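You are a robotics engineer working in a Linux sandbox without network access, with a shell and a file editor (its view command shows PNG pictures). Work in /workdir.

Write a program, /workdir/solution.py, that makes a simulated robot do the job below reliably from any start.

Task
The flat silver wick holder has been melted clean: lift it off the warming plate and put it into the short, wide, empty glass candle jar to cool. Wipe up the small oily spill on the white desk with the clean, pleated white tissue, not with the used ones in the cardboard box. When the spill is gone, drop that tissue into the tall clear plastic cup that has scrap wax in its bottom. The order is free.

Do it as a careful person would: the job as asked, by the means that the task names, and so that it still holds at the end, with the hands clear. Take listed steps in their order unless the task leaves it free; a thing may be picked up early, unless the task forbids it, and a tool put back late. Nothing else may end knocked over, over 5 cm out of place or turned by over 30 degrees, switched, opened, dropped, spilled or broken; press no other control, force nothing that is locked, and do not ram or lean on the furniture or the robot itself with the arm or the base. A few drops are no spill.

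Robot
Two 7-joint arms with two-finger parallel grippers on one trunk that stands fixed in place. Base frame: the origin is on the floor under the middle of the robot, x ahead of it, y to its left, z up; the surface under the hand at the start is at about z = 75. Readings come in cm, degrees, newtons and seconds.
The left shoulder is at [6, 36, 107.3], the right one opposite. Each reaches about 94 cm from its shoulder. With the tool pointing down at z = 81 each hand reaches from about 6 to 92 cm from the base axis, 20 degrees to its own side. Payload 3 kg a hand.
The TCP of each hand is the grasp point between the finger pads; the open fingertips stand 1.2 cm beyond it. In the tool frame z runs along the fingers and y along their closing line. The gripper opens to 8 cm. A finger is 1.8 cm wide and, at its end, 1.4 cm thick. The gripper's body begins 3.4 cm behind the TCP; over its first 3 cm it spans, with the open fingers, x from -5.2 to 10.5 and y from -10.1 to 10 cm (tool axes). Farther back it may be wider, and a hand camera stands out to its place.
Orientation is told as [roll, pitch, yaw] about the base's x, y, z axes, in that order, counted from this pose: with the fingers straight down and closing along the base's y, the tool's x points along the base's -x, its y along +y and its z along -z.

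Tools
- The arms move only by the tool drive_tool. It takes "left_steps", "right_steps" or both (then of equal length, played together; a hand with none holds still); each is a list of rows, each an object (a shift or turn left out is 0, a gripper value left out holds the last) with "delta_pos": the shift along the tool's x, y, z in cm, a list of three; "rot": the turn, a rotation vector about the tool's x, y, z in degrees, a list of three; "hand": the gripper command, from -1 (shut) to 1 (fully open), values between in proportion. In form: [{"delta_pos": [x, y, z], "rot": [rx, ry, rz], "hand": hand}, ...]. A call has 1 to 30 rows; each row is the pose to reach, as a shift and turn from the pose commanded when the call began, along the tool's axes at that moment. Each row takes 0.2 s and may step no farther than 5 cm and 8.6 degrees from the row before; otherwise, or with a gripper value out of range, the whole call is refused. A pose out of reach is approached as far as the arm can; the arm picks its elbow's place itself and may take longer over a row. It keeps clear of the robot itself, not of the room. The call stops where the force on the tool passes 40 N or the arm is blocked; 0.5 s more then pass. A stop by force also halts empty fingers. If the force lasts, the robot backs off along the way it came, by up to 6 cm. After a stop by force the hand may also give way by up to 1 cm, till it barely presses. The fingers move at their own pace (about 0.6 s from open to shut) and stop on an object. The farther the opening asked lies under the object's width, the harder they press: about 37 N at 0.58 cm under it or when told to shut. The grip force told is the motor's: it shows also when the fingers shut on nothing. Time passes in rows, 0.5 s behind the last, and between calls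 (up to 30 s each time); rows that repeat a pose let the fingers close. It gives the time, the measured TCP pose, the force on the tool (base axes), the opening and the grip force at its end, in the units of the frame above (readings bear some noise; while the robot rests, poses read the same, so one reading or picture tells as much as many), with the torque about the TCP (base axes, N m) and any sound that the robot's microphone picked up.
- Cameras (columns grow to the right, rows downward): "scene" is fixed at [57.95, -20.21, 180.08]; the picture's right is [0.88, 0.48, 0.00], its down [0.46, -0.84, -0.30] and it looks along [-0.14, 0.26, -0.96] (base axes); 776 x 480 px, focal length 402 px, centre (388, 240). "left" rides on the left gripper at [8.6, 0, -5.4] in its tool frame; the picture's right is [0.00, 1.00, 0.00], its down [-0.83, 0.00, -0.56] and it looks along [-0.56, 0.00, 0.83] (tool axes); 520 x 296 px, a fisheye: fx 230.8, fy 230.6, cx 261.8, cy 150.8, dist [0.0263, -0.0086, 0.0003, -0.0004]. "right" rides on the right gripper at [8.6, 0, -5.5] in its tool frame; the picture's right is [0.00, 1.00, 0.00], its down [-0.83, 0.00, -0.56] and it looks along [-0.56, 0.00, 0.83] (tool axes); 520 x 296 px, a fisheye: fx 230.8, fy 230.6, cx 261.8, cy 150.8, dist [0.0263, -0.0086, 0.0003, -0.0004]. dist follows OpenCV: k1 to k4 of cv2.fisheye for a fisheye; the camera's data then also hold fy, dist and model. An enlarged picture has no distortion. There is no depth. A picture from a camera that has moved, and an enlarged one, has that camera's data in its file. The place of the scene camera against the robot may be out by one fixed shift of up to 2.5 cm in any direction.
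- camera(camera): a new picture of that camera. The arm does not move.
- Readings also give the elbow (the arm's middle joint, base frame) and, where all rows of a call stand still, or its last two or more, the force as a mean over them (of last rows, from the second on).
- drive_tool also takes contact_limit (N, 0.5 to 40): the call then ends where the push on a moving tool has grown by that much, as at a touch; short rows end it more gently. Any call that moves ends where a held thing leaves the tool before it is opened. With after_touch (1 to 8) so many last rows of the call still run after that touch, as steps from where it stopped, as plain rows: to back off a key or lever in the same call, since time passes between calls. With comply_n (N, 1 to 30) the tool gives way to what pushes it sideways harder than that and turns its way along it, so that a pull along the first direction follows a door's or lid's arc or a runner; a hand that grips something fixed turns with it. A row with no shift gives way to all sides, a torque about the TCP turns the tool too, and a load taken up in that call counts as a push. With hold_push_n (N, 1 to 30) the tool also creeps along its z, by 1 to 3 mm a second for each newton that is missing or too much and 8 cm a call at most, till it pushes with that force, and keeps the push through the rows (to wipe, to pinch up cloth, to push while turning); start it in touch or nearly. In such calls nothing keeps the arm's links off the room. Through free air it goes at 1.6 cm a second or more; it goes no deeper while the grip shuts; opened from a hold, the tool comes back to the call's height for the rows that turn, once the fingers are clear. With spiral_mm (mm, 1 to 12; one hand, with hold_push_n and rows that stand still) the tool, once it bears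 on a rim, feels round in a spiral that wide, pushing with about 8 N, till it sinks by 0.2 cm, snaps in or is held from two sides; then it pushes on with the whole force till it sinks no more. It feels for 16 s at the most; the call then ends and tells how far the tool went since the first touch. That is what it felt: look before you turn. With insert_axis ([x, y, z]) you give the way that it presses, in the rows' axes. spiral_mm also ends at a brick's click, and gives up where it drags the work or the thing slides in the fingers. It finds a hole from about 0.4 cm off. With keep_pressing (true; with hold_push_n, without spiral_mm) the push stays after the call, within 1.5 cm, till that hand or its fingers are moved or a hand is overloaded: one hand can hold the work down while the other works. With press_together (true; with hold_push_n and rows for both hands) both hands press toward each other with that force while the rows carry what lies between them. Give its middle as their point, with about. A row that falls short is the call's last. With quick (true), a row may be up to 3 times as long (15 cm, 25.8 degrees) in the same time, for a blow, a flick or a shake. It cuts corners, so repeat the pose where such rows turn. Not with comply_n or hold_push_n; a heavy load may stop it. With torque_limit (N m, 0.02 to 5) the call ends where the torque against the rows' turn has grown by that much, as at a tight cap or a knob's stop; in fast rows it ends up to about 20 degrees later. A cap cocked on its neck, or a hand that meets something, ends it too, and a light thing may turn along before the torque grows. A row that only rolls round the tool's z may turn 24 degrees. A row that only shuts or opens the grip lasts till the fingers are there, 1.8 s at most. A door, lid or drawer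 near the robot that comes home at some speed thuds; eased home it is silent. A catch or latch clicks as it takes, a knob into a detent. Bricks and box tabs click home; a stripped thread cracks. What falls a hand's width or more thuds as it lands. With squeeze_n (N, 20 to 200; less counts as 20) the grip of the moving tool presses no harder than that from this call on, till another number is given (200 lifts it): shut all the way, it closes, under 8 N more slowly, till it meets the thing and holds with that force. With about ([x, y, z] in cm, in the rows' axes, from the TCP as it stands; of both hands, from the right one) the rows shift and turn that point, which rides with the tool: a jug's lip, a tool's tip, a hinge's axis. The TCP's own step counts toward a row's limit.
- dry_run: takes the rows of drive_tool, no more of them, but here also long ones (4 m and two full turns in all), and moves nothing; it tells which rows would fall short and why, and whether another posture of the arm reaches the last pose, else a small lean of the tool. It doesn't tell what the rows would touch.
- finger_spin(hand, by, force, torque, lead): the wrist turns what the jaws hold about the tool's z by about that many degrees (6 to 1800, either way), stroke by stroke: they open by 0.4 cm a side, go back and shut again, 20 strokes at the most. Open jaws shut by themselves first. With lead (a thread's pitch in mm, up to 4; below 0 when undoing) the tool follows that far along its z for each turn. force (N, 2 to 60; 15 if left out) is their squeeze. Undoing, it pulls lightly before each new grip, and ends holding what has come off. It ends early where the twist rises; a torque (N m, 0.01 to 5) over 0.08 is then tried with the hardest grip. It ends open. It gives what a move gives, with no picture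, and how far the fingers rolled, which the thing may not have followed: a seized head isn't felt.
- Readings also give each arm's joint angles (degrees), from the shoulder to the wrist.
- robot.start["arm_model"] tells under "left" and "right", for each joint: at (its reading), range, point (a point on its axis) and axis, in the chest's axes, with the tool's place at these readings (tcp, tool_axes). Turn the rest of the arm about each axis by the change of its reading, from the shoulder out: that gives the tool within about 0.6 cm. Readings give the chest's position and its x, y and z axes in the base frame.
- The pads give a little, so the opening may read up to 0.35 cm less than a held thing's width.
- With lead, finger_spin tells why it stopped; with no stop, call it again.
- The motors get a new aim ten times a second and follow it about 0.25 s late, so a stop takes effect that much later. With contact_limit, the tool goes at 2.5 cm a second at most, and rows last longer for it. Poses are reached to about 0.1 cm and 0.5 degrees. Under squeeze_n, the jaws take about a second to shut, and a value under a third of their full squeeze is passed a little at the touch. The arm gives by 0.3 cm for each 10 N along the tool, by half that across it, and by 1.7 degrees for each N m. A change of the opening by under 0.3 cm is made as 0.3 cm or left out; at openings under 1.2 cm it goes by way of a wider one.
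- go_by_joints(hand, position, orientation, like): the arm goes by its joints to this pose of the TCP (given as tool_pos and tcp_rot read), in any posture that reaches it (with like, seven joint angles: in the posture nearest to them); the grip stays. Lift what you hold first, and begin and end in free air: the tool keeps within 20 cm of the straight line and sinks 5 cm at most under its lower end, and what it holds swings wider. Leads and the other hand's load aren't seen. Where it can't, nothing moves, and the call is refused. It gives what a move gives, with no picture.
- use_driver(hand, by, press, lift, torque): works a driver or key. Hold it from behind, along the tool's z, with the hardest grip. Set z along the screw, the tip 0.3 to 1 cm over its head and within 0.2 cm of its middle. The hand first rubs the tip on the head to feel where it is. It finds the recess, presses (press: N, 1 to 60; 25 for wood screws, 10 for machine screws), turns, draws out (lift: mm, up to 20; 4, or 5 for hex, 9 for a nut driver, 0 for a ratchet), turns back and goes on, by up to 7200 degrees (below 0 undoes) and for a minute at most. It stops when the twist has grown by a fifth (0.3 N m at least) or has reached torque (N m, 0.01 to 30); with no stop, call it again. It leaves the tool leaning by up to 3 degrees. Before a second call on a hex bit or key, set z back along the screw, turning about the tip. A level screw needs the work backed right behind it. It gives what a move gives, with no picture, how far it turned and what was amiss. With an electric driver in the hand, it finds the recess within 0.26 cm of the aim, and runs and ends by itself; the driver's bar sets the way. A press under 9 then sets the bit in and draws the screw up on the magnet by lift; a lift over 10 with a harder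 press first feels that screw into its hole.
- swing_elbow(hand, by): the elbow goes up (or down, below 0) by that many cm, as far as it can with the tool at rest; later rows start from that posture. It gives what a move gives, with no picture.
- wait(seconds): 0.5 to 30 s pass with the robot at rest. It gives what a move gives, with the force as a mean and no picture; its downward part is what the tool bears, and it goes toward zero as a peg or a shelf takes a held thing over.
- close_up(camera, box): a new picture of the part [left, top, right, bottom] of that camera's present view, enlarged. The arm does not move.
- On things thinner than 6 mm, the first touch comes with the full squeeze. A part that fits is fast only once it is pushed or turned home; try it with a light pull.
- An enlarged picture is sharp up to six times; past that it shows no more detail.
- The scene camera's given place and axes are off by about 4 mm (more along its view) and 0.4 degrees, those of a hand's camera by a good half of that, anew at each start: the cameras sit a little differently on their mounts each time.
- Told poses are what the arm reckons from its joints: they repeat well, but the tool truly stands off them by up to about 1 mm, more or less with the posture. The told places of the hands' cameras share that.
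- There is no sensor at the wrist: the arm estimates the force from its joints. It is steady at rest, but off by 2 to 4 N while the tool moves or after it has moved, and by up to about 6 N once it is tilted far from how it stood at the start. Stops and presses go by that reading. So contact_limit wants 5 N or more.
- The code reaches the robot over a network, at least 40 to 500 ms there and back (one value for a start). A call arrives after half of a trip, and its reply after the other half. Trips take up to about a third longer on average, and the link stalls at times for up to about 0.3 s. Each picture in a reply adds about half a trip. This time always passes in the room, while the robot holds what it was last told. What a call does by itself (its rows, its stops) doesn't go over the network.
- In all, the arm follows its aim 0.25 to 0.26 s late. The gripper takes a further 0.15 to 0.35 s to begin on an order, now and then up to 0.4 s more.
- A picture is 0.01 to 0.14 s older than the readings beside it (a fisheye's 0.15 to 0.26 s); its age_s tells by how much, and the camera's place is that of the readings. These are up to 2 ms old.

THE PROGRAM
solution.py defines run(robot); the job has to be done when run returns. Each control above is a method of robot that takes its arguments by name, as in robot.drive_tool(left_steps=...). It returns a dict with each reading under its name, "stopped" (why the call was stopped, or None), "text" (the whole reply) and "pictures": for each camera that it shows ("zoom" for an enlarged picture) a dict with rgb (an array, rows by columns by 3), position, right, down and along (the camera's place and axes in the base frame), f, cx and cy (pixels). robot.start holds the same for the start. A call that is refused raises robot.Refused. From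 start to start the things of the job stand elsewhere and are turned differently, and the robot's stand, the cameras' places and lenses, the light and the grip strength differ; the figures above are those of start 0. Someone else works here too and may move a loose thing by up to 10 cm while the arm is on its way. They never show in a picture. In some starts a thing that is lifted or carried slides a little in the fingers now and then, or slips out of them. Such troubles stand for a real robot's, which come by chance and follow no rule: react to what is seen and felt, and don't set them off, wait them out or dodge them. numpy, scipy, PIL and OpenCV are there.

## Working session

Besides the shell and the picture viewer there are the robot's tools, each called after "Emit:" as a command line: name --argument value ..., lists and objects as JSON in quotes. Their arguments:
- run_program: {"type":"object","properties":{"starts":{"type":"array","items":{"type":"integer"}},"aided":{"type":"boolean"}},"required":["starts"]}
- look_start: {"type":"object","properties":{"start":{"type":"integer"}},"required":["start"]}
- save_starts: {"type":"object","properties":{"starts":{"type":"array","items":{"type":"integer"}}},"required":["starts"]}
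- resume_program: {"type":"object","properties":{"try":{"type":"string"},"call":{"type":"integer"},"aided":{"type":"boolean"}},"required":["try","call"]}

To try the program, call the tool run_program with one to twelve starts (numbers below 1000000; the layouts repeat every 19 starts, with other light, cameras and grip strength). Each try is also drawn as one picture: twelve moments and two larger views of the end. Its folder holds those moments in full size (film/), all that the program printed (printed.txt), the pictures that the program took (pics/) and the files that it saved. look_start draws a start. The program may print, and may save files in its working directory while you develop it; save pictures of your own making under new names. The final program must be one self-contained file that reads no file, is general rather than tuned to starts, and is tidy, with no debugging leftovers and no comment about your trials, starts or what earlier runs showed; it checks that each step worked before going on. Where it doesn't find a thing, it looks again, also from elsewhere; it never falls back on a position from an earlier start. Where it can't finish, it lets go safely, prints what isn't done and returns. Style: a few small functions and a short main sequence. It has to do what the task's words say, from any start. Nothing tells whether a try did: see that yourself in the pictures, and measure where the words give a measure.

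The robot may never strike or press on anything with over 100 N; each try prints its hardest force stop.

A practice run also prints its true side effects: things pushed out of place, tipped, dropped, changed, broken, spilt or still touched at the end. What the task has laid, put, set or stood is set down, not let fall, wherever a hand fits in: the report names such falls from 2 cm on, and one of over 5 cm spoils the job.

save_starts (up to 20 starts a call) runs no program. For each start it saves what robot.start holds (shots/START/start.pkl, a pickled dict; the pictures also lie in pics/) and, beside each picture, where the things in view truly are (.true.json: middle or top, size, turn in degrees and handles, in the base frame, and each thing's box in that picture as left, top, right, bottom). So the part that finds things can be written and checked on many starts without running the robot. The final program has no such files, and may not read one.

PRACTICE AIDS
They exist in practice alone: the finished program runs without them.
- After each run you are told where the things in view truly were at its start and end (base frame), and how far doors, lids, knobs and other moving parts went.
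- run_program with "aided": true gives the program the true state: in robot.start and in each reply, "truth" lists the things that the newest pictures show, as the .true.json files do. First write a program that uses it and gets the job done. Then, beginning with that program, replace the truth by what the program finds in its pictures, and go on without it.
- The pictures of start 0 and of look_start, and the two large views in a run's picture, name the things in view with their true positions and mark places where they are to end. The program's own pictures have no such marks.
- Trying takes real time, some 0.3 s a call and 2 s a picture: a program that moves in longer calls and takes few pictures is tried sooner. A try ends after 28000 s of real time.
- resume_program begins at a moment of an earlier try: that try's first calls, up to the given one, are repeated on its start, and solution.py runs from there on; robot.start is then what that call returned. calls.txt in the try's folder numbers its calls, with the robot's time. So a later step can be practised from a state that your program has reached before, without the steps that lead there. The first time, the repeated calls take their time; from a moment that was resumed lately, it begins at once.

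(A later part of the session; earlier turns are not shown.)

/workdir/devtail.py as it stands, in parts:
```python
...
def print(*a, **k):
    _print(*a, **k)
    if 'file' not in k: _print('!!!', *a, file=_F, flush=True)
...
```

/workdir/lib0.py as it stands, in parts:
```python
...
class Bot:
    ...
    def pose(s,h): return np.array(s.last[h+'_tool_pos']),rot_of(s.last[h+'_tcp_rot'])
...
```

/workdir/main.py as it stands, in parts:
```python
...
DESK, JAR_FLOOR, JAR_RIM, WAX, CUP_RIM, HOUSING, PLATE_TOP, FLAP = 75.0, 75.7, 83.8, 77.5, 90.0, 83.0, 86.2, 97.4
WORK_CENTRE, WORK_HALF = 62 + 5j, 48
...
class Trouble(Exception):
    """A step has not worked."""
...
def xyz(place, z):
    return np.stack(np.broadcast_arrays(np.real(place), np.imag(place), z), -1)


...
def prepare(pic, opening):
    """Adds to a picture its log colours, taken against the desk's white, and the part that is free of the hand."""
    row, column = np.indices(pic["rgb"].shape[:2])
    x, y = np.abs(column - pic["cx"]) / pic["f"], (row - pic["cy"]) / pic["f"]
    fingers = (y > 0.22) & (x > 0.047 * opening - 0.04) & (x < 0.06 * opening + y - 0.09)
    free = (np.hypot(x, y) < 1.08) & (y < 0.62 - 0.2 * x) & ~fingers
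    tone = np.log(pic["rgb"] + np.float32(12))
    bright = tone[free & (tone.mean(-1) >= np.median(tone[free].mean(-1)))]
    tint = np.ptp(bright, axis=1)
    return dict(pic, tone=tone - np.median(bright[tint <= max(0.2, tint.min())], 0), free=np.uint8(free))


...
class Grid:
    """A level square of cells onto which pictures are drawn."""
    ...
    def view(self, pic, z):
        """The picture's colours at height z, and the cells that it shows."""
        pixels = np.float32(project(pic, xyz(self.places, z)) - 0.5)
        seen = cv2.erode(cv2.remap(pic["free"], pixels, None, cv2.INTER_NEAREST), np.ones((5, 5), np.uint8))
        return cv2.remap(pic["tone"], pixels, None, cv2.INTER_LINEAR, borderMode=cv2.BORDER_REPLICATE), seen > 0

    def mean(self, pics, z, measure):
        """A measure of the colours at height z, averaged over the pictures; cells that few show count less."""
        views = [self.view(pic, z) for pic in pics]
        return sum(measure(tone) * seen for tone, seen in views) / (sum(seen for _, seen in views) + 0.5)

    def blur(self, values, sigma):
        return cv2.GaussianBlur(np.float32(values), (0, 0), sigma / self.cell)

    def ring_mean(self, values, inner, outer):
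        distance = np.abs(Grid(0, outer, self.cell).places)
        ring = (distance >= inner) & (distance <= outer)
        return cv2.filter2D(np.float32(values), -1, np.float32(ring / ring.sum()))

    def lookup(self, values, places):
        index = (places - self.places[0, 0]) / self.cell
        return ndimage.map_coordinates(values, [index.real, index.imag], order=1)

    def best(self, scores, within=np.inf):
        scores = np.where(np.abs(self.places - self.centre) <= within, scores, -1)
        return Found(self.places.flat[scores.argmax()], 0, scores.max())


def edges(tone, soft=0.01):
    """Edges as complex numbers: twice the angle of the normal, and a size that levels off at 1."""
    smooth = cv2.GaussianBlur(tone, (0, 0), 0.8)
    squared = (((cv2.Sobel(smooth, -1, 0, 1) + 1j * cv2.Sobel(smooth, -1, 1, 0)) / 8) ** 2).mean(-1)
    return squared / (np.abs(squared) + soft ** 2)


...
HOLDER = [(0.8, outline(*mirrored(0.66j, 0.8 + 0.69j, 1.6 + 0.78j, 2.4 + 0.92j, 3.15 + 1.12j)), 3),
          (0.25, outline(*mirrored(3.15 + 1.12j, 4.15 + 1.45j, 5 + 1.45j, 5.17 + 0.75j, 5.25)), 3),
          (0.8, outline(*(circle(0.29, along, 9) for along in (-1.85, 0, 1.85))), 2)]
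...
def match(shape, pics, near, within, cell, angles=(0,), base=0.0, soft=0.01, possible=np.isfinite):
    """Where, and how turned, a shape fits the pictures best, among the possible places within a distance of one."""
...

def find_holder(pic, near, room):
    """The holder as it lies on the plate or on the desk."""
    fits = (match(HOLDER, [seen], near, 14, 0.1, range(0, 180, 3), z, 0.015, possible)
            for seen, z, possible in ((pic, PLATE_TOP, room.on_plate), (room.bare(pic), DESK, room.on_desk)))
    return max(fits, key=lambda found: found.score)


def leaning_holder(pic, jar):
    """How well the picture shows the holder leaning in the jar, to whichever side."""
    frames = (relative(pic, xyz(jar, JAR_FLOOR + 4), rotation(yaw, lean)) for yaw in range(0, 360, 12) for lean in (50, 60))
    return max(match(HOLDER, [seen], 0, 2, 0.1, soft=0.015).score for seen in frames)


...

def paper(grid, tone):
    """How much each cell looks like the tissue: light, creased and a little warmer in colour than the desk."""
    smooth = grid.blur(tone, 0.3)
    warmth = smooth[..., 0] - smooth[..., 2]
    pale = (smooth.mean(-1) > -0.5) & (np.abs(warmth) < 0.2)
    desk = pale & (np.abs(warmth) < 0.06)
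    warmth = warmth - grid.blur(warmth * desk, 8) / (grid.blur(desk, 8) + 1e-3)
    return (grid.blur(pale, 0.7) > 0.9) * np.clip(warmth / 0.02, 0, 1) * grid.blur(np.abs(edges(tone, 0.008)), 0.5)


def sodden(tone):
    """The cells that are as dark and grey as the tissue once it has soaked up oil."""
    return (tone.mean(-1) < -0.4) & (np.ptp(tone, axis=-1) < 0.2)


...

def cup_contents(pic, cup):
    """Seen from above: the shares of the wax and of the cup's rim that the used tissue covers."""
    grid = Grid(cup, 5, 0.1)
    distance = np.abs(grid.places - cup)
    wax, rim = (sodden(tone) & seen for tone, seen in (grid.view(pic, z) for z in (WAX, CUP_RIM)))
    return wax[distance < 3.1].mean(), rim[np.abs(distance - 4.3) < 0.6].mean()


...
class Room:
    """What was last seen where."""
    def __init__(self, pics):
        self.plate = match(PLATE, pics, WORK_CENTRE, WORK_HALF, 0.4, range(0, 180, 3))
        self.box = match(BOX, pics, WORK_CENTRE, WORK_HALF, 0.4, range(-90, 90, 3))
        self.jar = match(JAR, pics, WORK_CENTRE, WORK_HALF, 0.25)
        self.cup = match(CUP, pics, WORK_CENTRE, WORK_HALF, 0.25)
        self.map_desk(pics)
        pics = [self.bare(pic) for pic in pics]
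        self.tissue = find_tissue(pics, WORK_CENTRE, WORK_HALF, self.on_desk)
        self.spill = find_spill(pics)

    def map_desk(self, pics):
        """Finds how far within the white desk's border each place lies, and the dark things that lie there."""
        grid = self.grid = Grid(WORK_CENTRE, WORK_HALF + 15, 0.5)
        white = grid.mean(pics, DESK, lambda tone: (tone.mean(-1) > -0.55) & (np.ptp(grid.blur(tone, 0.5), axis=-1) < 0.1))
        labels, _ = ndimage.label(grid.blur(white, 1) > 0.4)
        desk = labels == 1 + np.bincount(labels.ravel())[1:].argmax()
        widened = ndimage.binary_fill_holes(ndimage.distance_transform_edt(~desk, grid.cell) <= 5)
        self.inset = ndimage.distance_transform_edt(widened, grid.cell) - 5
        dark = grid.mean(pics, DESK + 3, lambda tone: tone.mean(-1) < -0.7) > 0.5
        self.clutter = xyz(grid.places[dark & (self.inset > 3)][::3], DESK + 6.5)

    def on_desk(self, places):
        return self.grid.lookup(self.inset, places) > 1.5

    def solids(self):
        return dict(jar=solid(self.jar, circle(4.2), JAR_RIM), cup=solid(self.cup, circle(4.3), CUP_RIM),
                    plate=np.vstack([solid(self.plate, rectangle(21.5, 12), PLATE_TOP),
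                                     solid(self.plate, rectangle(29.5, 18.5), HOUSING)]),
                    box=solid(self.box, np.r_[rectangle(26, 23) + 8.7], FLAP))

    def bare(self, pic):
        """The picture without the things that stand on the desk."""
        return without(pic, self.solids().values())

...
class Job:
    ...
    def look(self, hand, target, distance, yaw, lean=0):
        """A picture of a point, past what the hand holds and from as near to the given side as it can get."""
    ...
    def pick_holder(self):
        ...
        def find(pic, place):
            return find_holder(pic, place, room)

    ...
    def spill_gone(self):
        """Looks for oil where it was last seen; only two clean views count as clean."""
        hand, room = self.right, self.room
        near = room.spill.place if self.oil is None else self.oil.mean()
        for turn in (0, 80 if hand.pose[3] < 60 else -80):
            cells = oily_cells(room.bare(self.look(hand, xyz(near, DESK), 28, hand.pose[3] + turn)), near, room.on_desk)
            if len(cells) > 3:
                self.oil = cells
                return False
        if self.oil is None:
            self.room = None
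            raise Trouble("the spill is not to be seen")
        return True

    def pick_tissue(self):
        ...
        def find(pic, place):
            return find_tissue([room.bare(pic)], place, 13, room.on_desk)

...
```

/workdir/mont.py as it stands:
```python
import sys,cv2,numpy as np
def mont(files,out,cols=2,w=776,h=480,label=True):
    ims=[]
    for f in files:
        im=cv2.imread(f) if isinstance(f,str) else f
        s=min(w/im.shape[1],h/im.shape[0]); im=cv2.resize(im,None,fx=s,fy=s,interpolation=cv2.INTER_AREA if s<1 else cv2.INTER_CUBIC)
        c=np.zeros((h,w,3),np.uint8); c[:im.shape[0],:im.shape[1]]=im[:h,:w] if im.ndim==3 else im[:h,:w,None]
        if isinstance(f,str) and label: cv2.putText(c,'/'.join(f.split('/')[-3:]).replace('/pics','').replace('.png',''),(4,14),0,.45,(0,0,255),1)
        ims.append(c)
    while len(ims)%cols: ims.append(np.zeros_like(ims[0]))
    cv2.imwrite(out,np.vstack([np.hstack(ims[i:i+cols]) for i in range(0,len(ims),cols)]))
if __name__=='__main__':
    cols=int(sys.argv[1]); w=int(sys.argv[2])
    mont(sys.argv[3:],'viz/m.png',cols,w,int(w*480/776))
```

View /workdir/viz/m.png

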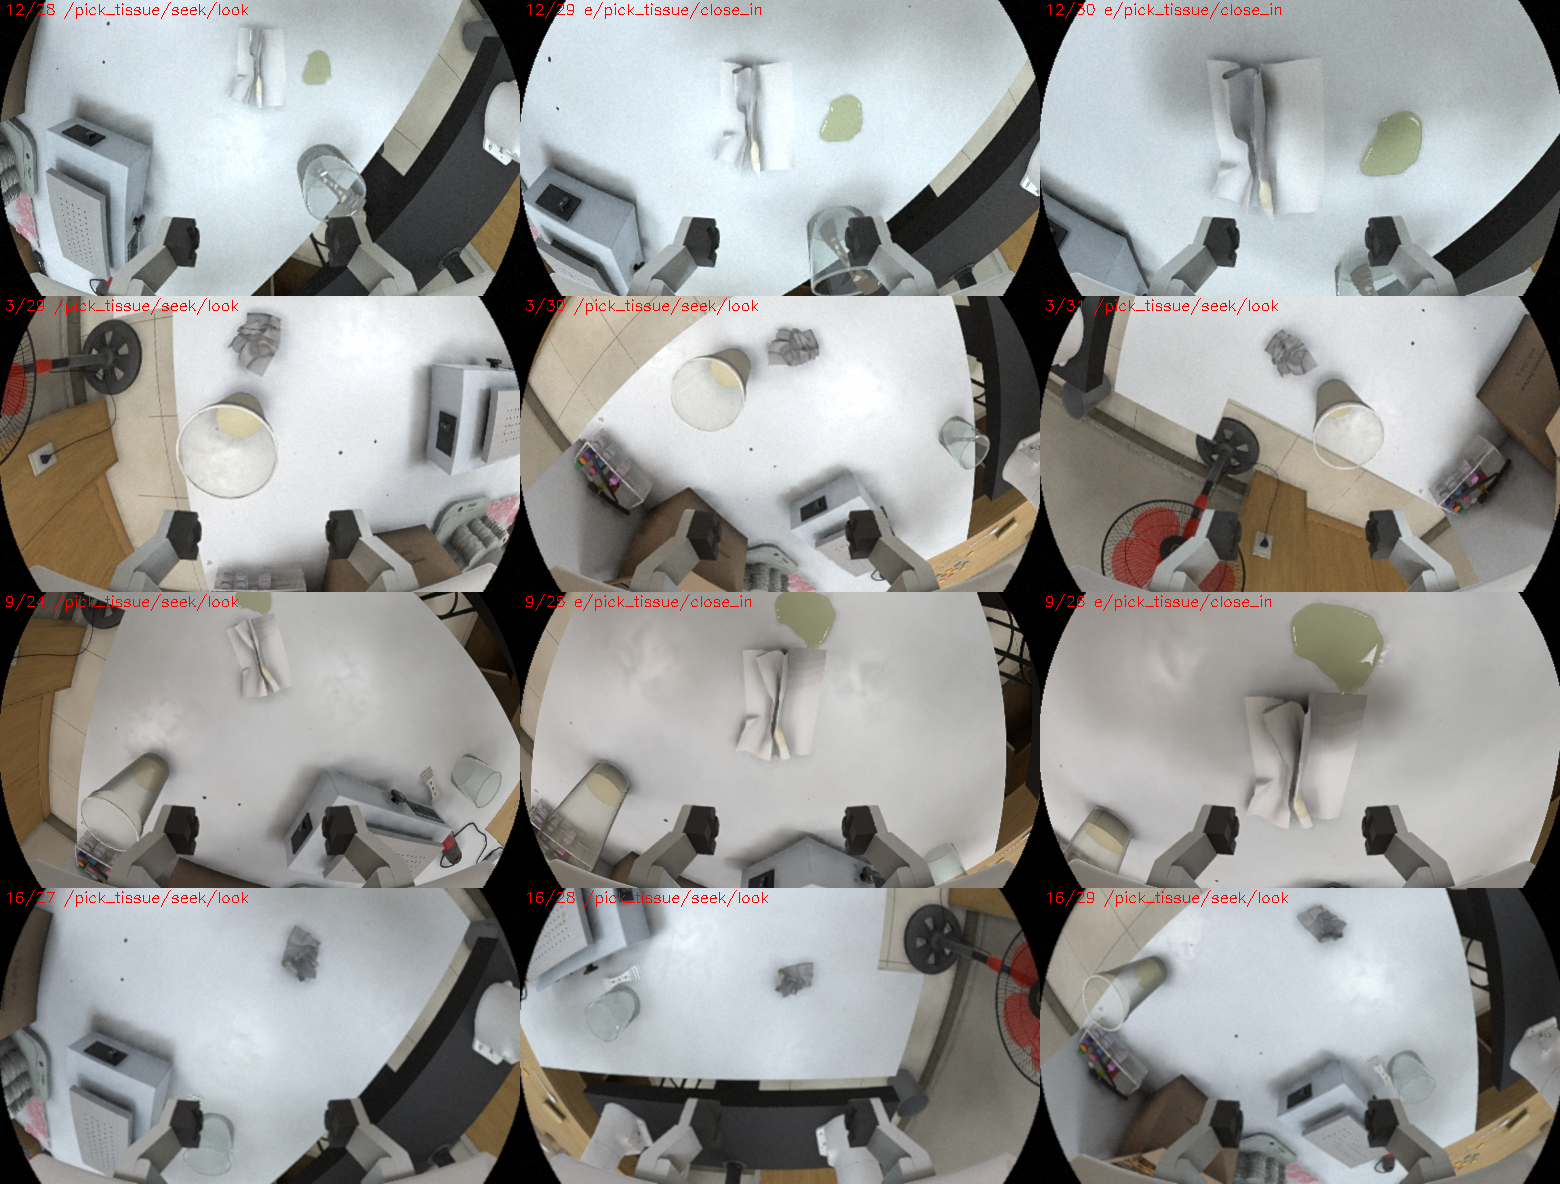

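```bash
cd /workdir && python3 - <<'E'
s=open('main.py').read()
def rep(a,b):
    global s
    assert s.count(a)==1,(s.count(a),a)
    s=s.replace(a,b)
rep('''    tone = np.log(pic["rgb"] + np.float32(12))
    bright = tone[free & (tone.mean(-1) >= np.median(tone[free].mean(-1)))]
    tint = np.ptp(bright, axis=1)
    return dict(pic, tone=tone - np.median(bright[tint <= max(0.2, tint.min())], 0), free=np.uint8(free))
''','''    pic = dict(pic, tone=np.log(pic["rgb"] + np.float32(12)), free=np.uint8(free))
    tone, seen = Grid(WORK_CENTRE, 35, 0.5).view(pic, DESK)
    shown = tone[seen] if seen.any() else pic["tone"][free]
    return dict(pic, tone=pic["tone"] - np.median(shown[shown.mean(-1) >= np.median(shown.mean(-1))], 0))
''')
a=s.index("def find_holder"); b=s.index("def leaning_holder")
s=s[:a]+'''def find_holder(pics, near, within, room):
    """The holder as it lies on the plate or on the desk."""
    views = (pics, PLATE_TOP, room.on_plate), ([room.bare(pic) for pic in pics], DESK, room.on_desk)
    fits = (match(HOLDER, seen, near, within, 0.1 if within < 20 else 0.2, range(0, 180, 3), z, 0.015, possible)
            for seen, z, possible in views)
    return max(fits, key=lambda found: found.score)


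'''+s[b:]
a=s.index("def paper("); b=s.index("def cup_contents")
s=s[:a]+'''def against_desk(grid, tone):
    """The colours taken against those of the bare desk around each cell."""
    smooth = grid.blur(tone, 0.3)
    desk = np.float32((smooth.mean(-1) > -0.5) & (np.ptp(smooth, axis=-1) < 0.12))[..., None] + 1e-4
    return tone - grid.blur(tone * desk, 8) / grid.blur(desk, 8)[..., None]


def paper(grid, tone):
    """How much each cell looks like the tissue: creased, nearly grey, and warmer in colour or darker than the desk."""
    smooth = grid.blur(against_desk(grid, tone), 0.3)
    shade, warmth = smooth.mean(-1), smooth[..., 0] - smooth[..., 2]
    grey = grid.blur((shade > -1.2) & (np.ptp(smooth, axis=-1) < 0.17), 0.7) > 0.9
    return grey * np.clip(np.maximum(warmth / 0.02, -shade / 0.15 - 1), 0, 1) * grid.blur(np.abs(edges(tone, 0.008)), 0.5)


def find_tissue(pics, near, within, room):
    """The middle of the tissue, and the direction of its pleats."""
    grid, pics = Grid(near, within + 10, 0.25), [room.bare(pic) for pic in pics]
    likeness = grid.mean(pics, DESK + 0.5, lambda tone: paper(grid, tone)) * room.on_desk(grid.places)
    found = grid.best(grid.ring_mean(likeness, 0, 5) - grid.ring_mean(likeness, 8, 10), within)
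    weight = likeness ** 2 * (np.abs(grid.places - found.place) < 7) + 1e-9
    creases = (grid.mean(pics, DESK + 0.5, edges) * weight).sum()
    return found._replace(place=np.average(grid.places, weights=weight), angle=np.degrees(np.angle(-creases)) / 2)


def oil(grid, tone):
    """How yellow-green each cell is."""
    red, green, blue = np.moveaxis(against_desk(grid, tone), -1, 0)
    return np.minimum(green - blue, 3 * (green - red) + 0.15)


def find_spill(pics, room):
    """A yellow-green patch with bare desk all round it."""
    grid, pics = Grid(WORK_CENTRE, WORK_HALF, 0.3), [room.bare(pic) for pic in pics]
    oily = grid.mean(pics, DESK, lambda tone: oil(grid, tone))
    tinted = grid.mean(pics, DESK, lambda tone: np.ptp(against_desk(grid, tone), axis=-1))
    return grid.best((grid.ring_mean(oily, 0, 1.2) - 2 * grid.ring_mean(tinted, 4, 6)) * room.on_desk(grid.places))


def oily_cells(pic, near, room):
    """The places around a place that show oil."""
    grid = Grid(near, 8, 0.1)
    tone, seen = grid.view(room.bare(pic), DESK)
    distance, seen = np.abs(grid.places - near), seen & room.on_desk(grid.places)
    if seen[distance < 2].mean() < 0.9:
        raise Trouble("the place of the spill is hidden")
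    amount = grid.blur(oil(grid, tone), 0.15)
    return grid.places[seen & (distance < 6) & (amount > np.median(amount[seen]) + 0.045)]


'''+s[b:]
rep('''    wax, rim = (sodden(tone) & seen for tone, seen in (grid.view(pic, z) for z in (WAX, CUP_RIM)))
''','''    wax, rim = (seen & (tone.mean(-1) < -0.4) & (np.ptp(tone, axis=-1) < 0.2)
                for tone, seen in (grid.view(pic, z) for z in (WAX, CUP_RIM)))
''')
rep('''        pics = [self.bare(pic) for pic in pics]
        self.tissue = find_tissue(pics, WORK_CENTRE, WORK_HALF, self.on_desk)
        self.spill = find_spill(pics)
''','''        self.holder = find_holder(pics, WORK_CENTRE, WORK_HALF, self)
        self.tissue = find_tissue(pics, WORK_CENTRE, WORK_HALF, self)
        self.spill = find_spill(pics, self)
''')
rep("return find_holder(pic, place, room)","return find_holder([pic], place, 14, room)")
rep("return find_tissue([room.bare(pic)], place, 13, room.on_desk)","return find_tissue([pic], place, 13, room)")
rep("oily_cells(room.bare(self.look(hand, xyz(near, DESK), 28, hand.pose[3] + turn)), near, room.on_desk)","oily_cells(self.look(hand, xyz(near, DESK), 28, hand.pose[3] + turn), near, room)")
open('main.py','w').write(s)
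E
cat > ev.py <<'E'
"""offline check of the finders on logged pictures"""
import pickle,glob,numpy as np,cv2,sys,time
from multiprocessing import Pool
from main import *
cv2.setNumThreads(1)
def tr(T,n):
    t=T.get(n); return complex(*t['centre'][:2]) if t else np.nan
def one(f):
    L=pickle.load(open(f,'rb')); out=[]; room=None; k=0
    while k<len(L):
        e=L[k]; T=e['truth']
        if 'survey' in e['chain']:
            t0=time.time(); pics=[prepare(x['pic'],x['width']) for x in L[k:k+8]]; k+=8; T=L[k-1]['truth']
            if len(out)>12 and not ALL: continue
            room=Room(pics)
            o=' '.join(f"{n[:3]} {getattr(room,n).score:.2f}/{abs(getattr(room,n).place-tr(T,m)):.1f}" for n,m in (('plate','warming plate'),('box','front box flap'),('jar','empty candle jar'),('cup','plastic cup'),('holder','waxy wick holder'),('tissue','tissue')))
            out.append(f"\n{f[5:-8]} {o} spill {room.spill.score:.2f} {room.spill.place-room.plate.place:.0f} |"); continue
        k+=1
        if 'pick_tissue' in e['chain'] and T.get('tissue') and T['tissue']['centre'][2]<77:
            r=find_tissue([prepare(e['pic'],e['width'])],tr(T,'tissue')+2,13,room); out.append(f"T{r.score:.2f}/{abs(r.place-tr(T,'tissue')):.1f}/{r.angle:.0f}")
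        if 'spill_gone' in e['chain']:
            if not any(x.startswith('O') for x in out): near=room.spill.place
            try: c=oily_cells(prepare(e['pic'],e['width']),near,room); out.append(f"O{len(c)}")
            except Trouble: out.append('Ohid')
    return ' '.join(out)
ALL=len(sys.argv)>2
if __name__=='__main__':
    fs=sum((sorted(glob.glob(f'runs/{p}/log.pkl')) for p in sys.argv[1].split(',')),[])
    with Pool(4) as p:
        for o in p.imap(one,fs): print(o,end='',flush=True)
E
nproc; time python3 ev.py '016*,017*,015_start39,015_start43,013_start40,013_start41'
```

```text
2

016_start12 pla 0.61/0.6 box 0.58/0.4 jar 0.42/0.2 cup 0.56/0.4 hol 0.35/0.1 tis 0.52/0.8 spill 0.14 -21-38j | O1627 T0.40/0.4/36 T0.41/1.3/37 T0.51/1.9/5 O275 O0 O0
016_start14 pla 0.62/0.9 box 0.59/0.1 jar 0.62/0.3 cup 0.56/0.2 hol 0.41/0.0 tis 0.49/1.1 spill 0.14 -22-38j | O1507 T0.38/0.2/35 T0.42/0.7/35 T0.50/1.4/33 O478 O0 O0
016_start42 pla 0.58/0.5 box 0.69/0.3 jar 0.54/0.4 cup 0.61/0.1 hol 0.31/24.2 tis 0.50/1.2 spill 0.14 -22-37j | 
016_start42 pla 0.52/0.9 box 0.67/0.1 jar 0.52/0.4 cup 0.58/0.1 hol 0.32/36.3 tis 0.49/1.0 spill 0.14 -22-38j | 
016_start42 pla 0.59/0.5 box 0.69/0.7 jar 0.55/0.2 cup 0.62/0.3 hol 0.32/24.2 tis 0.50/1.5 spill 0.15 -22-38j | 
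016_start42 pla 0.57/0.9 box 0.69/0.3 jar 0.53/0.4 cup 0.60/0.3 hol 0.34/0.4 tis 0.49/1.1 spill 0.14 -22-38j | 
016_start42 pla 0.52/0.9 box 0.69/0.1 jar 0.52/0.4 cup 0.58/0.1 hol 0.32/0.4 tis 0.49/1.0 spill 0.14 -22-38j | 
016_start42 pla 0.59/0.9 box 0.69/0.7 jar 0.55/0.2 cup 0.62/0.3 hol 0.33/24.2 tis 0.50/1.6 spill 0.14 -22-38j | 
016_start42 pla 0.57/0.9 box 0.68/0.3 jar 0.55/0.4 cup 0.59/0.3 hol 0.33/0.4 tis 0.49/1.1 spill 0.14 -22-38j | 
016_start42 pla 0.52/0.9 box 0.67/0.1 jar 0.51/0.4 cup 0.58/0.2 hol 0.33/0.4 tis 0.50/1.0 spill 0.14 -22-38j | O1559 T0.39/0.2/35 T0.43/0.2/35 T0.45/0.2/37 O1418 O0 O0
016_start44 pla 0.62/0.9 box 0.59/0.3 jar 0.43/0.4 cup 0.63/0.3 hol 0.32/25.6 tis 0.50/0.8 spill 0.14 -22-39j | O1578 T0.40/0.3/35 T0.41/1.2/32 T0.51/2.0/15 O1101 O0 O0
017_start11 pla 0.63/0.9 box 0.59/0.4 jar 0.40/0.2 cup 0.61/0.6 hol 0.55/0.1 tis 0.53/0.8 spill 0.14 -22-38j | 
017_start11 pla 0.62/0.9 box 0.70/0.4 jar 0.41/0.2 cup 0.52/0.6 hol 0.49/0.2 tis 0.53/0.7 spill 0.15 -22-38j | 
017_start11 pla 0.65/0.9 box 0.66/0.3 jar 0.44/0.2 cup 0.49/0.6 hol 0.56/0.2 tis 0.55/0.6 spill 0.14 -22-38j | 
017_start11 pla 0.64/0.9 box 0.65/0.4 jar 0.40/0.2 cup 0.63/0.6 hol 0.53/0.2 tis 0.54/0.7 spill 0.14 -22-38j | Ohid O1729 O1718 O1713 O1713
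017_start12 pla 0.61/0.6 box 0.59/0.1 jar 0.43/0.2 cup 0.54/0.3 hol 0.36/0.1 tis 0.52/0.9 spill 0.14 -22-38j | O1654 T0.34/0.6/36 T0.32/1.2/37 T0.53/1.7/10 O1639 T0.23/1.1/-67 T0.21/1.1/-63 T0.38/2.3/-59 O1642 T0.20/0.9/-65 T0.18/1.4/-63 T0.40/2.0/-62 O1647 T0.24/0.6/-64 T0.19/1.2/-64 T0.39/2.1/-62 O1652
017_start16 pla 0.61/0.5 box 0.70/0.1 jar 0.54/0.3 cup 0.62/0.2 hol 0.45/0.2 tis 0.52/0.7 spill 0.15 -22-38j | O1501 T0.41/0.0/36 T0.44/1.0/35 T0.53/1.6/6 O37 O0 O0 T0.23/0.3/-84 T0.23/0.4/70 T0.24/0.4/-75 
017_start16 pla 0.58/0.5 box 0.70/0.1 jar 0.49/0.0 cup 0.52/0.5 hol 0.37/0.3 tis 0.51/70.1 spill 0.02 24+8j | T0.25/0.2/-77 T0.23/0.4/88 T0.24/0.3/-75 T0.23/0.1/-90 T0.24/0.2/-70 T0.23/0.1/-82
017_start3 pla 0.59/0.7 box 0.67/0.4 jar 0.48/0.3 cup 0.61/0.2 hol 0.36/0.4 tis 0.50/0.9 spill 0.15 -21-38j | O1541 T0.38/0.2/36 T0.32/0.9/35 T0.41/1.7/46 O947 O0 O0 T0.32/0.4/-28 T0.32/0.3/-19 T0.31/0.5/-31 
017_start3 pla 0.58/1.0 box 0.69/0.3 jar 0.48/0.2 cup 0.61/0.0 hol 0.32/52.7 tis 0.50/67.6 spill 0.01 23+7j | T0.32/0.4/-24 T0.33/0.4/-18 T0.32/0.5/-32 T0.33/0.5/-23 T0.33/0.4/-25 T0.31/0.5/-34
017_start7 pla 0.52/0.5 box 0.57/0.5 jar 0.45/0.1 cup 0.50/0.6 hol 0.30/0.4 tis 0.50/0.5 spill 0.15 -22-38j | O1510 T0.34/0.4/36 T0.41/1.5/36 T0.50/2.2/9 O247 O0 O0
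017_start9 pla 0.63/0.5 box 0.59/0.3 jar 0.62/0.4 cup 0.64/0.4 hol 0.43/0.3 tis 0.54/0.8 spill 0.15 -22-38j | O1545 T0.42/0.5/35 T0.45/0.6/34 T0.51/1.0/30 O1654 T0.28/0.4/47 T0.28/1.1/45 T0.34/2.2/31 O1675 T0.32/0.5/47 T0.28/1.2/45 T0.34/2.7/30 O1646 T0.30/0.4/48 T0.28/1.2/47 T0.32/2.8/27 O1661
015_start39 pla 0.58/0.9 box 0.67/0.7 jar 0.57/0.5 cup 0.58/0.4 hol 0.41/0.3 tis 0.52/1.2 spill 0.14 -22-37j | O1561 T0.41/0.4/35 T0.24/1.1/38 T0.29/0.6/38 O366 O0 O0
015_start43 pla 0.55/0.9 box 0.62/0.3 jar 0.61/0.5 cup 0.57/0.6 hol 0.34/0.5 tis 0.51/0.9 spill 0.15 -22-38j | O1547 T0.41/0.4/35 T0.45/0.8/35 T0.54/1.2/9 O160 O0 O0
013_start40 pla 0.61/0.9 box 0.71/0.3 jar 0.48/0.3 cup 0.49/0.6 hol 0.37/0.1 tis 0.43/0.4 spill 0.14 -22-37j | T0.21/0.5/36 T0.14/0.5/36 T0.18/0.5/37 T0.21/0.2/33 T0.51/0.9/36
013_start41 pla 0.56/0.5 box 0.67/0.6 jar 0.50/0.3 cup 0.60/0.2 hol 0.32/41.0 tis 0.53/0.4 spill 0.15 -21-38j | T0.39/0.5/35 T0.33/0.8/34 T0.43/1.6/44
real	3m49.251s
user	6m51.426s
sys	0m13.551s
```

```bash
cd /workdir && python3 - <<'E'
s=open('main.py').read()
def rep(a,b):
    global s
    assert s.count(a)==1,(s.count(a),a)
    s=s.replace(a,b)
rep('''    found = grid.best(grid.ring_mean(likeness, 0, 5) - grid.ring_mean(likeness, 8, 10), within)
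    weight = likeness ** 2 * (np.abs(grid.places - found.place) < 7) + 1e-9
    creases = (grid.mean(pics, DESK + 0.5, edges) * weight).sum()
    return found._replace(place=np.average(grid.places, weights=weight), angle=np.degrees(np.angle(-creases)) / 2)
''','''    found = grid.best(grid.blur(grid.ring_mean(likeness, 0, 4.5) - grid.ring_mean(likeness, 8, 10), 1.5), within)
    creases = grid.mean(pics, DESK + 0.5, edges)[np.abs(grid.places - found.place) < 4].sum()
    return found._replace(angle=np.degrees(np.angle(-creases)) / 2)
''')
rep('''        white = grid.mean(pics, DESK, lambda tone: (tone.mean(-1) > -0.55) & (np.ptp(grid.blur(tone, 0.5), axis=-1) < 0.1))
        labels, _ = ndimage.label(grid.blur(white, 1) > 0.4)
''','''        white = grid.mean(pics, DESK, lambda tone: whitish(grid, tone) & (grid.blur(np.abs(edges(tone, 0.03)), 1) < 0.15))
        labels, _ = ndimage.label(grid.blur(white, 1) > 0.4)
''')
rep('''def against_desk(grid, tone):
    """The colours taken against those of the bare desk around each cell."""
    smooth = grid.blur(tone, 0.3)
    desk = np.float32((smooth.mean(-1) > -0.5) & (np.ptp(smooth, axis=-1) < 0.12))[..., None] + 1e-4
''','''def whitish(grid, tone):
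    smooth = grid.blur(tone, 0.4)
    return (smooth.mean(-1) > -0.55) & (np.ptp(smooth, axis=-1) < 0.12)


def against_desk(grid, tone):
    """The colours taken against those of the bare desk around each cell."""
    desk = np.float32(whitish(grid, tone))[..., None] + 1e-4
''')
open('main.py','w').write(s)
E
cat > t11.py <<'E'
import pickle,glob,numpy as np,cv2,sys
from main import *
from mont import mont
ims=[]
for f in sum((sorted(glob.glob(f'runs/{p}/log.pkl')) for p in sys.argv[1].split(',')),[]):
    L=pickle.load(open(f,'rb'))
    pics=[prepare(e['pic'],e['width']) for e in L if 'survey' in e['chain']][-8:]
    r=Room.__new__(Room); r.map_desk(pics); grid=r.grid
    im=np.stack([grid.mean(pics,DESK,lambda t:t[...,c]) for c in (2,1,0)],-1)
    im=np.uint8(np.clip(np.exp(im)*200,0,255)).copy()
    cs,_=cv2.findContours(np.uint8(r.inset>1.5),cv2.RETR_LIST,cv2.CHAIN_APPROX_NONE); cv2.drawContours(im,cs,-1,(0,0,255),1)
    for p in r.clutter:
        i=(complex(*p[:2])-grid.places[0,0])/.5; im[int(i.real),int(i.imag)]=(0,255,0)
    ims.append(im[::-1,::-1].copy())
mont(ims,'viz/m.png',5,300,300)
E
python3 t11.py '016*,017*,015_start39,015_start43,013_start40,013_start41'
```

```text
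(no output)
```

View /workdir/viz/m.png

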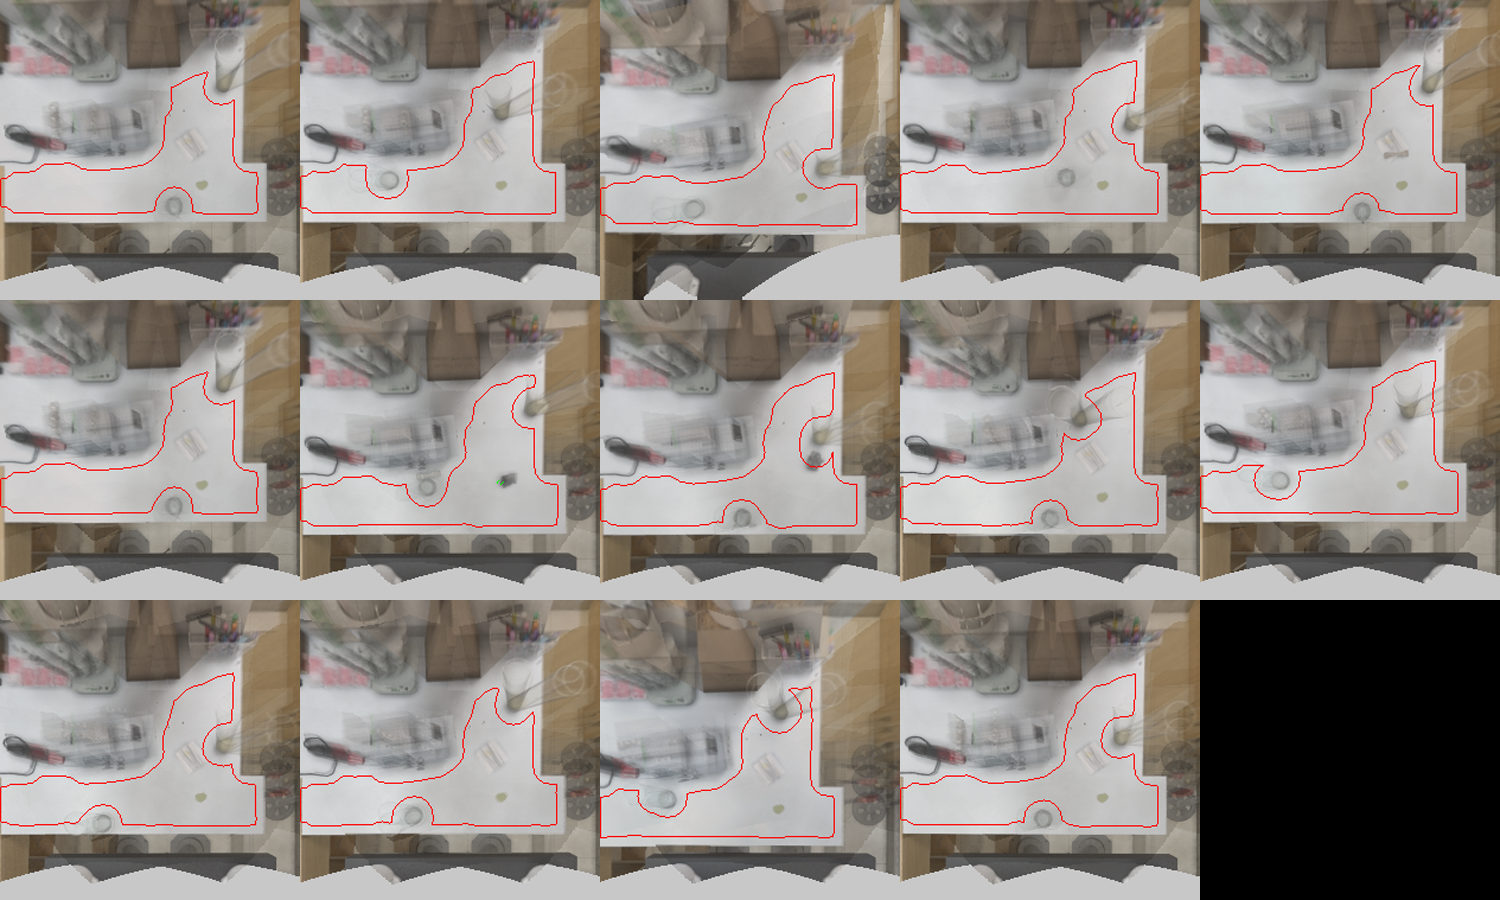

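```bash
cd /workdir && python3 - <<'E'
s=open('main.py').read()
a=s.index("    def map_desk"); b=s.index("    def solids")
s=s[:a]+'''    def map_desk(self, pics):
        """Finds the open part of the white desk, away from the clutter, and the dark things that lie on the desk."""
        grid = self.grid = Grid(WORK_CENTRE, WORK_HALF + 15, 0.5)
        labels, _ = ndimage.label(grid.blur(grid.mean(pics, DESK, lambda tone: whitish(grid, tone)), 1) > 0.4)
        desk = labels == 1 + np.bincount(labels.ravel())[1:].argmax()
        widened = ndimage.binary_fill_holes(ndimage.distance_transform_edt(~desk, grid.cell) <= 5)
        inset = ndimage.distance_transform_edt(widened, grid.cell) - 5
        busy = grid.mean([self.bare(pic) for pic in pics], DESK, lambda tone: np.abs(edges(tone, 0.03)))
        self.open = np.float32((inset > 1.5) & (grid.ring_mean(busy, 0, 12) < 0.2))
        dark = grid.mean(pics, DESK + 3, lambda tone: tone.mean(-1) < -0.9) > 0.5
        self.clutter = xyz(grid.places[dark & (inset > 3)][::3], DESK + 6.5)

    def on_desk(self, places):
        return self.grid.lookup(self.open, places) > 0.5

'''+s[b:]
open('main.py','w').write(s)
E
sed -i 's/r=Room.__new__(Room); r.map_desk(pics)/r=Room(pics)/; s/r.inset>1.5/r.open/; s/^ims=\[\]/ims=[]; import main; main.find_holder=main.find_tissue=main.find_spill=lambda *a: None/' t11.py
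python3 t11.py '016*,017*,015_start39,015_start43,013_start40,013_start41'
```

```text
(no output)
```

View /workdir/viz/m.png

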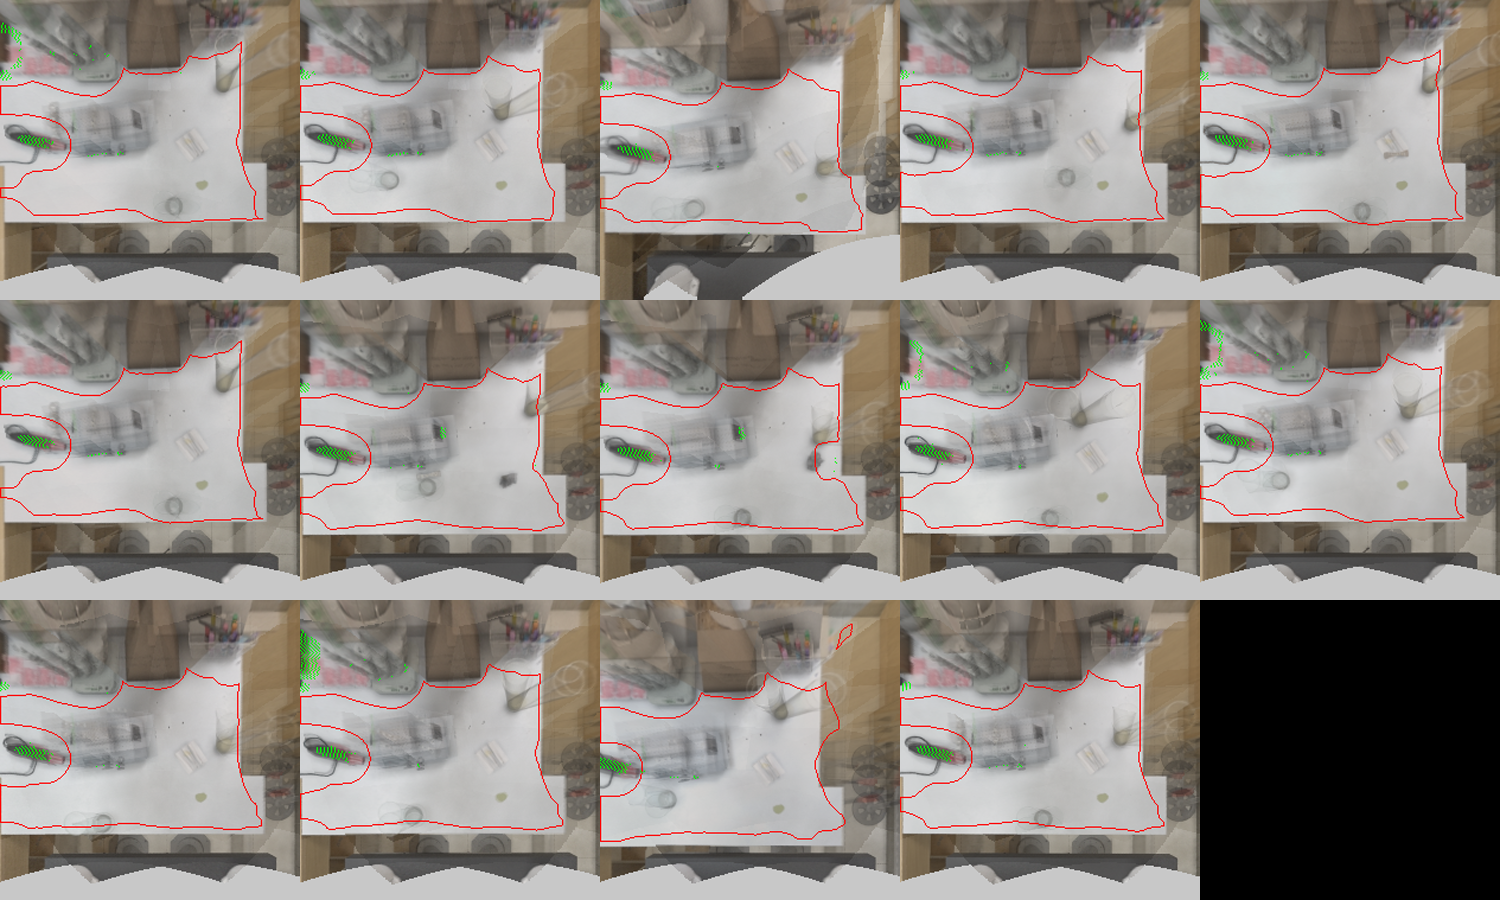

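```bash
cd /workdir && python3 - <<'E'
s=open('main.py').read()
s=s.replace("(grid.ring_mean(busy, 0, 12) < 0.2)","(grid.ring_mean(busy * (inset > 1.5), 0, 12) < 0.18)")
s=s.replace("(np.ptp(smooth, axis=-1) < 0.12)","(np.ptp(smooth, axis=-1) < 0.1)")
open('main.py','w').write(s)
E
python3 t11.py '016*,017*,015_start39,015_start43,013_start40,013_start41'; sed -i 's/Pool(4)/Pool(2)/; s/len(out)>12/len(out)>1/' ev.py;  python3 ev.py '016*,017*,015_start39,015_start43,013_start40,013_start41' | cut -c1-300
```

```text
016_start12 pla 0.61/0.6 box 0.58/0.4 jar 0.42/0.2 cup 0.56/0.4 hol 0.35/0.1 tis 0.48/0.6 spill 0.14 -21-38j | O1627 T0.36/0.4/36 T0.37/1.1/39 T0.45/1.8/-26 O275 O0 O0
016_start14 pla 0.62/0.9 box 0.59/0.1 jar 0.62/0.3 cup 0.56/0.2 hol 0.41/0.0 tis 0.45/1.0 spill 0.14 -22-38j | O1507 T0.34/0.0/35 T0.38/0.6/36 T0.44/1.1/30 O478 O0 O0
016_start42 pla 0.58/0.5 box 0.69/0.3 jar 0.54/0.4 cup 0.61/0.1 hol 0.31/37.4 tis 0.45/0.8 spill 0.14 -22-37j | 
016_start42 pla 0.52/0.9 box 0.67/0.1 jar 0.52/0.4 cup 0.58/0.1 hol 0.32/36.3 tis 0.45/0.8 spill 0.14 -22-38j | O1559 T0.35/0.2/36 T0.39/0.0/38 T0.41/0.0/41 O1425 O0 O0
016_start44 pla 0.62/0.9 box 0.59/0.3 jar 0.43/0.4 cup 0.63/0.3 hol 0.31/0.1 tis 0.46/0.4 spill 0.14 -22-39j | O1578 T0.36/0.2/35 T0.36/1.0/32 T0.45/1.6/-24 O1101 O0 O0
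017_start11 pla 0.63/0.9 box 0.59/0.4 jar 0.40/0.2 cup 0.61/0.6 hol 0.55/0.1 tis 0.49/0.5 spill 0.14 -22-38j | 
017_start11 pla 0.62/0.9 box 0.70/0.4 jar 0.41/0.2 cup 0.52/0.6 hol 0.27/5.7 tis 0.36/1.4 spill 0.15 -22-38j | Ohid O1729 O1718 O1713 O1713
017_start12 pla 0.61/0.6 box 0.59/0.1 jar 0.43/0.2 cup 0.54/0.3 hol 0.36/0.1 tis 0.47/0.6 spill 0.14 -22-38j | O1654 T0.30/0.8/36 T0.28/0.8/39 T0.47/1.5/-9 O1639 T0.22/1.5/-62 T0.21/1.4/-66 T0.36/2.5/-50 O1642 T0.19/1.2/-62 T0.17/1.4/-65 T0.37/2.0/-54 O1647 T0.23/0.8/-62 T0.19/1.4/-65 T0.37/2.2/-52 
017_start16 pla 0.61/0.5 box 0.70/0.1 jar 0.54/0.3 cup 0.62/0.2 hol 0.45/0.2 tis 0.48/0.5 spill 0.15 -22-38j | O1501 T0.36/0.0/36 T0.39/0.8/35 T0.47/1.5/-8 O37 O0 O0 T0.25/0.0/-64 T0.25/0.2/-65 T0.25/0.4/-65 T0.26/0.0/-60 T0.25/0.2/-66 T0.26/0.2/-65 T0.25/0.0/-61 T0.26/0.2/-64 T0.25/0.0/-67
017_start3 pla 0.59/0.7 box 0.67/0.4 jar 0.48/0.3 cup 0.61/0.2 hol 0.36/0.4 tis 0.46/0.7 spill 0.15 -21-38j | O1542 T0.35/0.2/36 T0.30/0.6/38 T0.38/2.0/41 O947 O0 O0 T0.33/0.6/-23 T0.33/0.4/-21 T0.32/0.6/-25 T0.32/0.5/-23 T0.33/0.4/-19 T0.32/0.6/-26 T0.33/0.6/-22 T0.33/0.6/-23 T0.32/0.6/-25
017_start7 pla 0.52/0.5 box 0.57/0.5 jar 0.45/0.1 cup 0.50/0.6 hol 0.30/0.4 tis 0.46/0.2 spill 0.15 -22-38j | O1510 T0.31/0.5/36 T0.37/1.2/37 T0.44/2.0/-13 O247 O0 O0
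017_start9 pla 0.63/0.5 box 0.59/0.3 jar 0.62/0.4 cup 0.64/0.4 hol 0.43/0.3 tis 0.49/0.6 spill 0.15 -22-38j | O1545 T0.38/0.5/35 T0.40/0.5/34 T0.45/0.8/31 O1654 T0.26/0.4/48 T0.26/1.5/38 T0.32/2.5/29 O1675 T0.31/0.6/45 T0.26/1.2/40 T0.32/2.8/18 O1646 T0.29/0.4/46 T0.26/1.5/36 T0.29/3.0/19 O1661
015_start39 pla 0.58/0.9 box 0.67/0.7 jar 0.57/0.5 cup 0.58/0.4 hol 0.41/0.3 tis 0.48/1.0 spill 0.14 -22-37j | O1561 T0.37/0.5/36 T0.22/1.3/36 T0.25/1.0/38 O366 O0 O0
015_start43 pla 0.55/0.9 box 0.62/0.3 jar 0.61/0.5 cup 0.57/0.6 hol 0.34/0.5 tis 0.47/0.6 spill 0.15 -22-38j | O1547 T0.37/0.4/36 T0.40/0.6/36 T0.48/1.1/-6 O160 O0 O0
013_start40 pla 0.61/0.9 box 0.71/0.3 jar 0.48/0.3 cup 0.49/0.6 hol 0.37/0.1 tis 0.40/0.2 spill 0.14 -22-37j | T0.19/0.8/34 T0.14/1.1/34 T0.16/0.6/35 T0.20/0.6/33 T0.45/0.7/34
013_start41 pla 0.56/0.5 box 0.67/0.6 jar 0.50/0.3 cup 0.60/0.2 hol 0.32/41.0 tis 0.49/0.2 spill 0.15 -21-38j | T0.35/0.4/35 T0.31/0.8/38 T0.38/1.8/37
```

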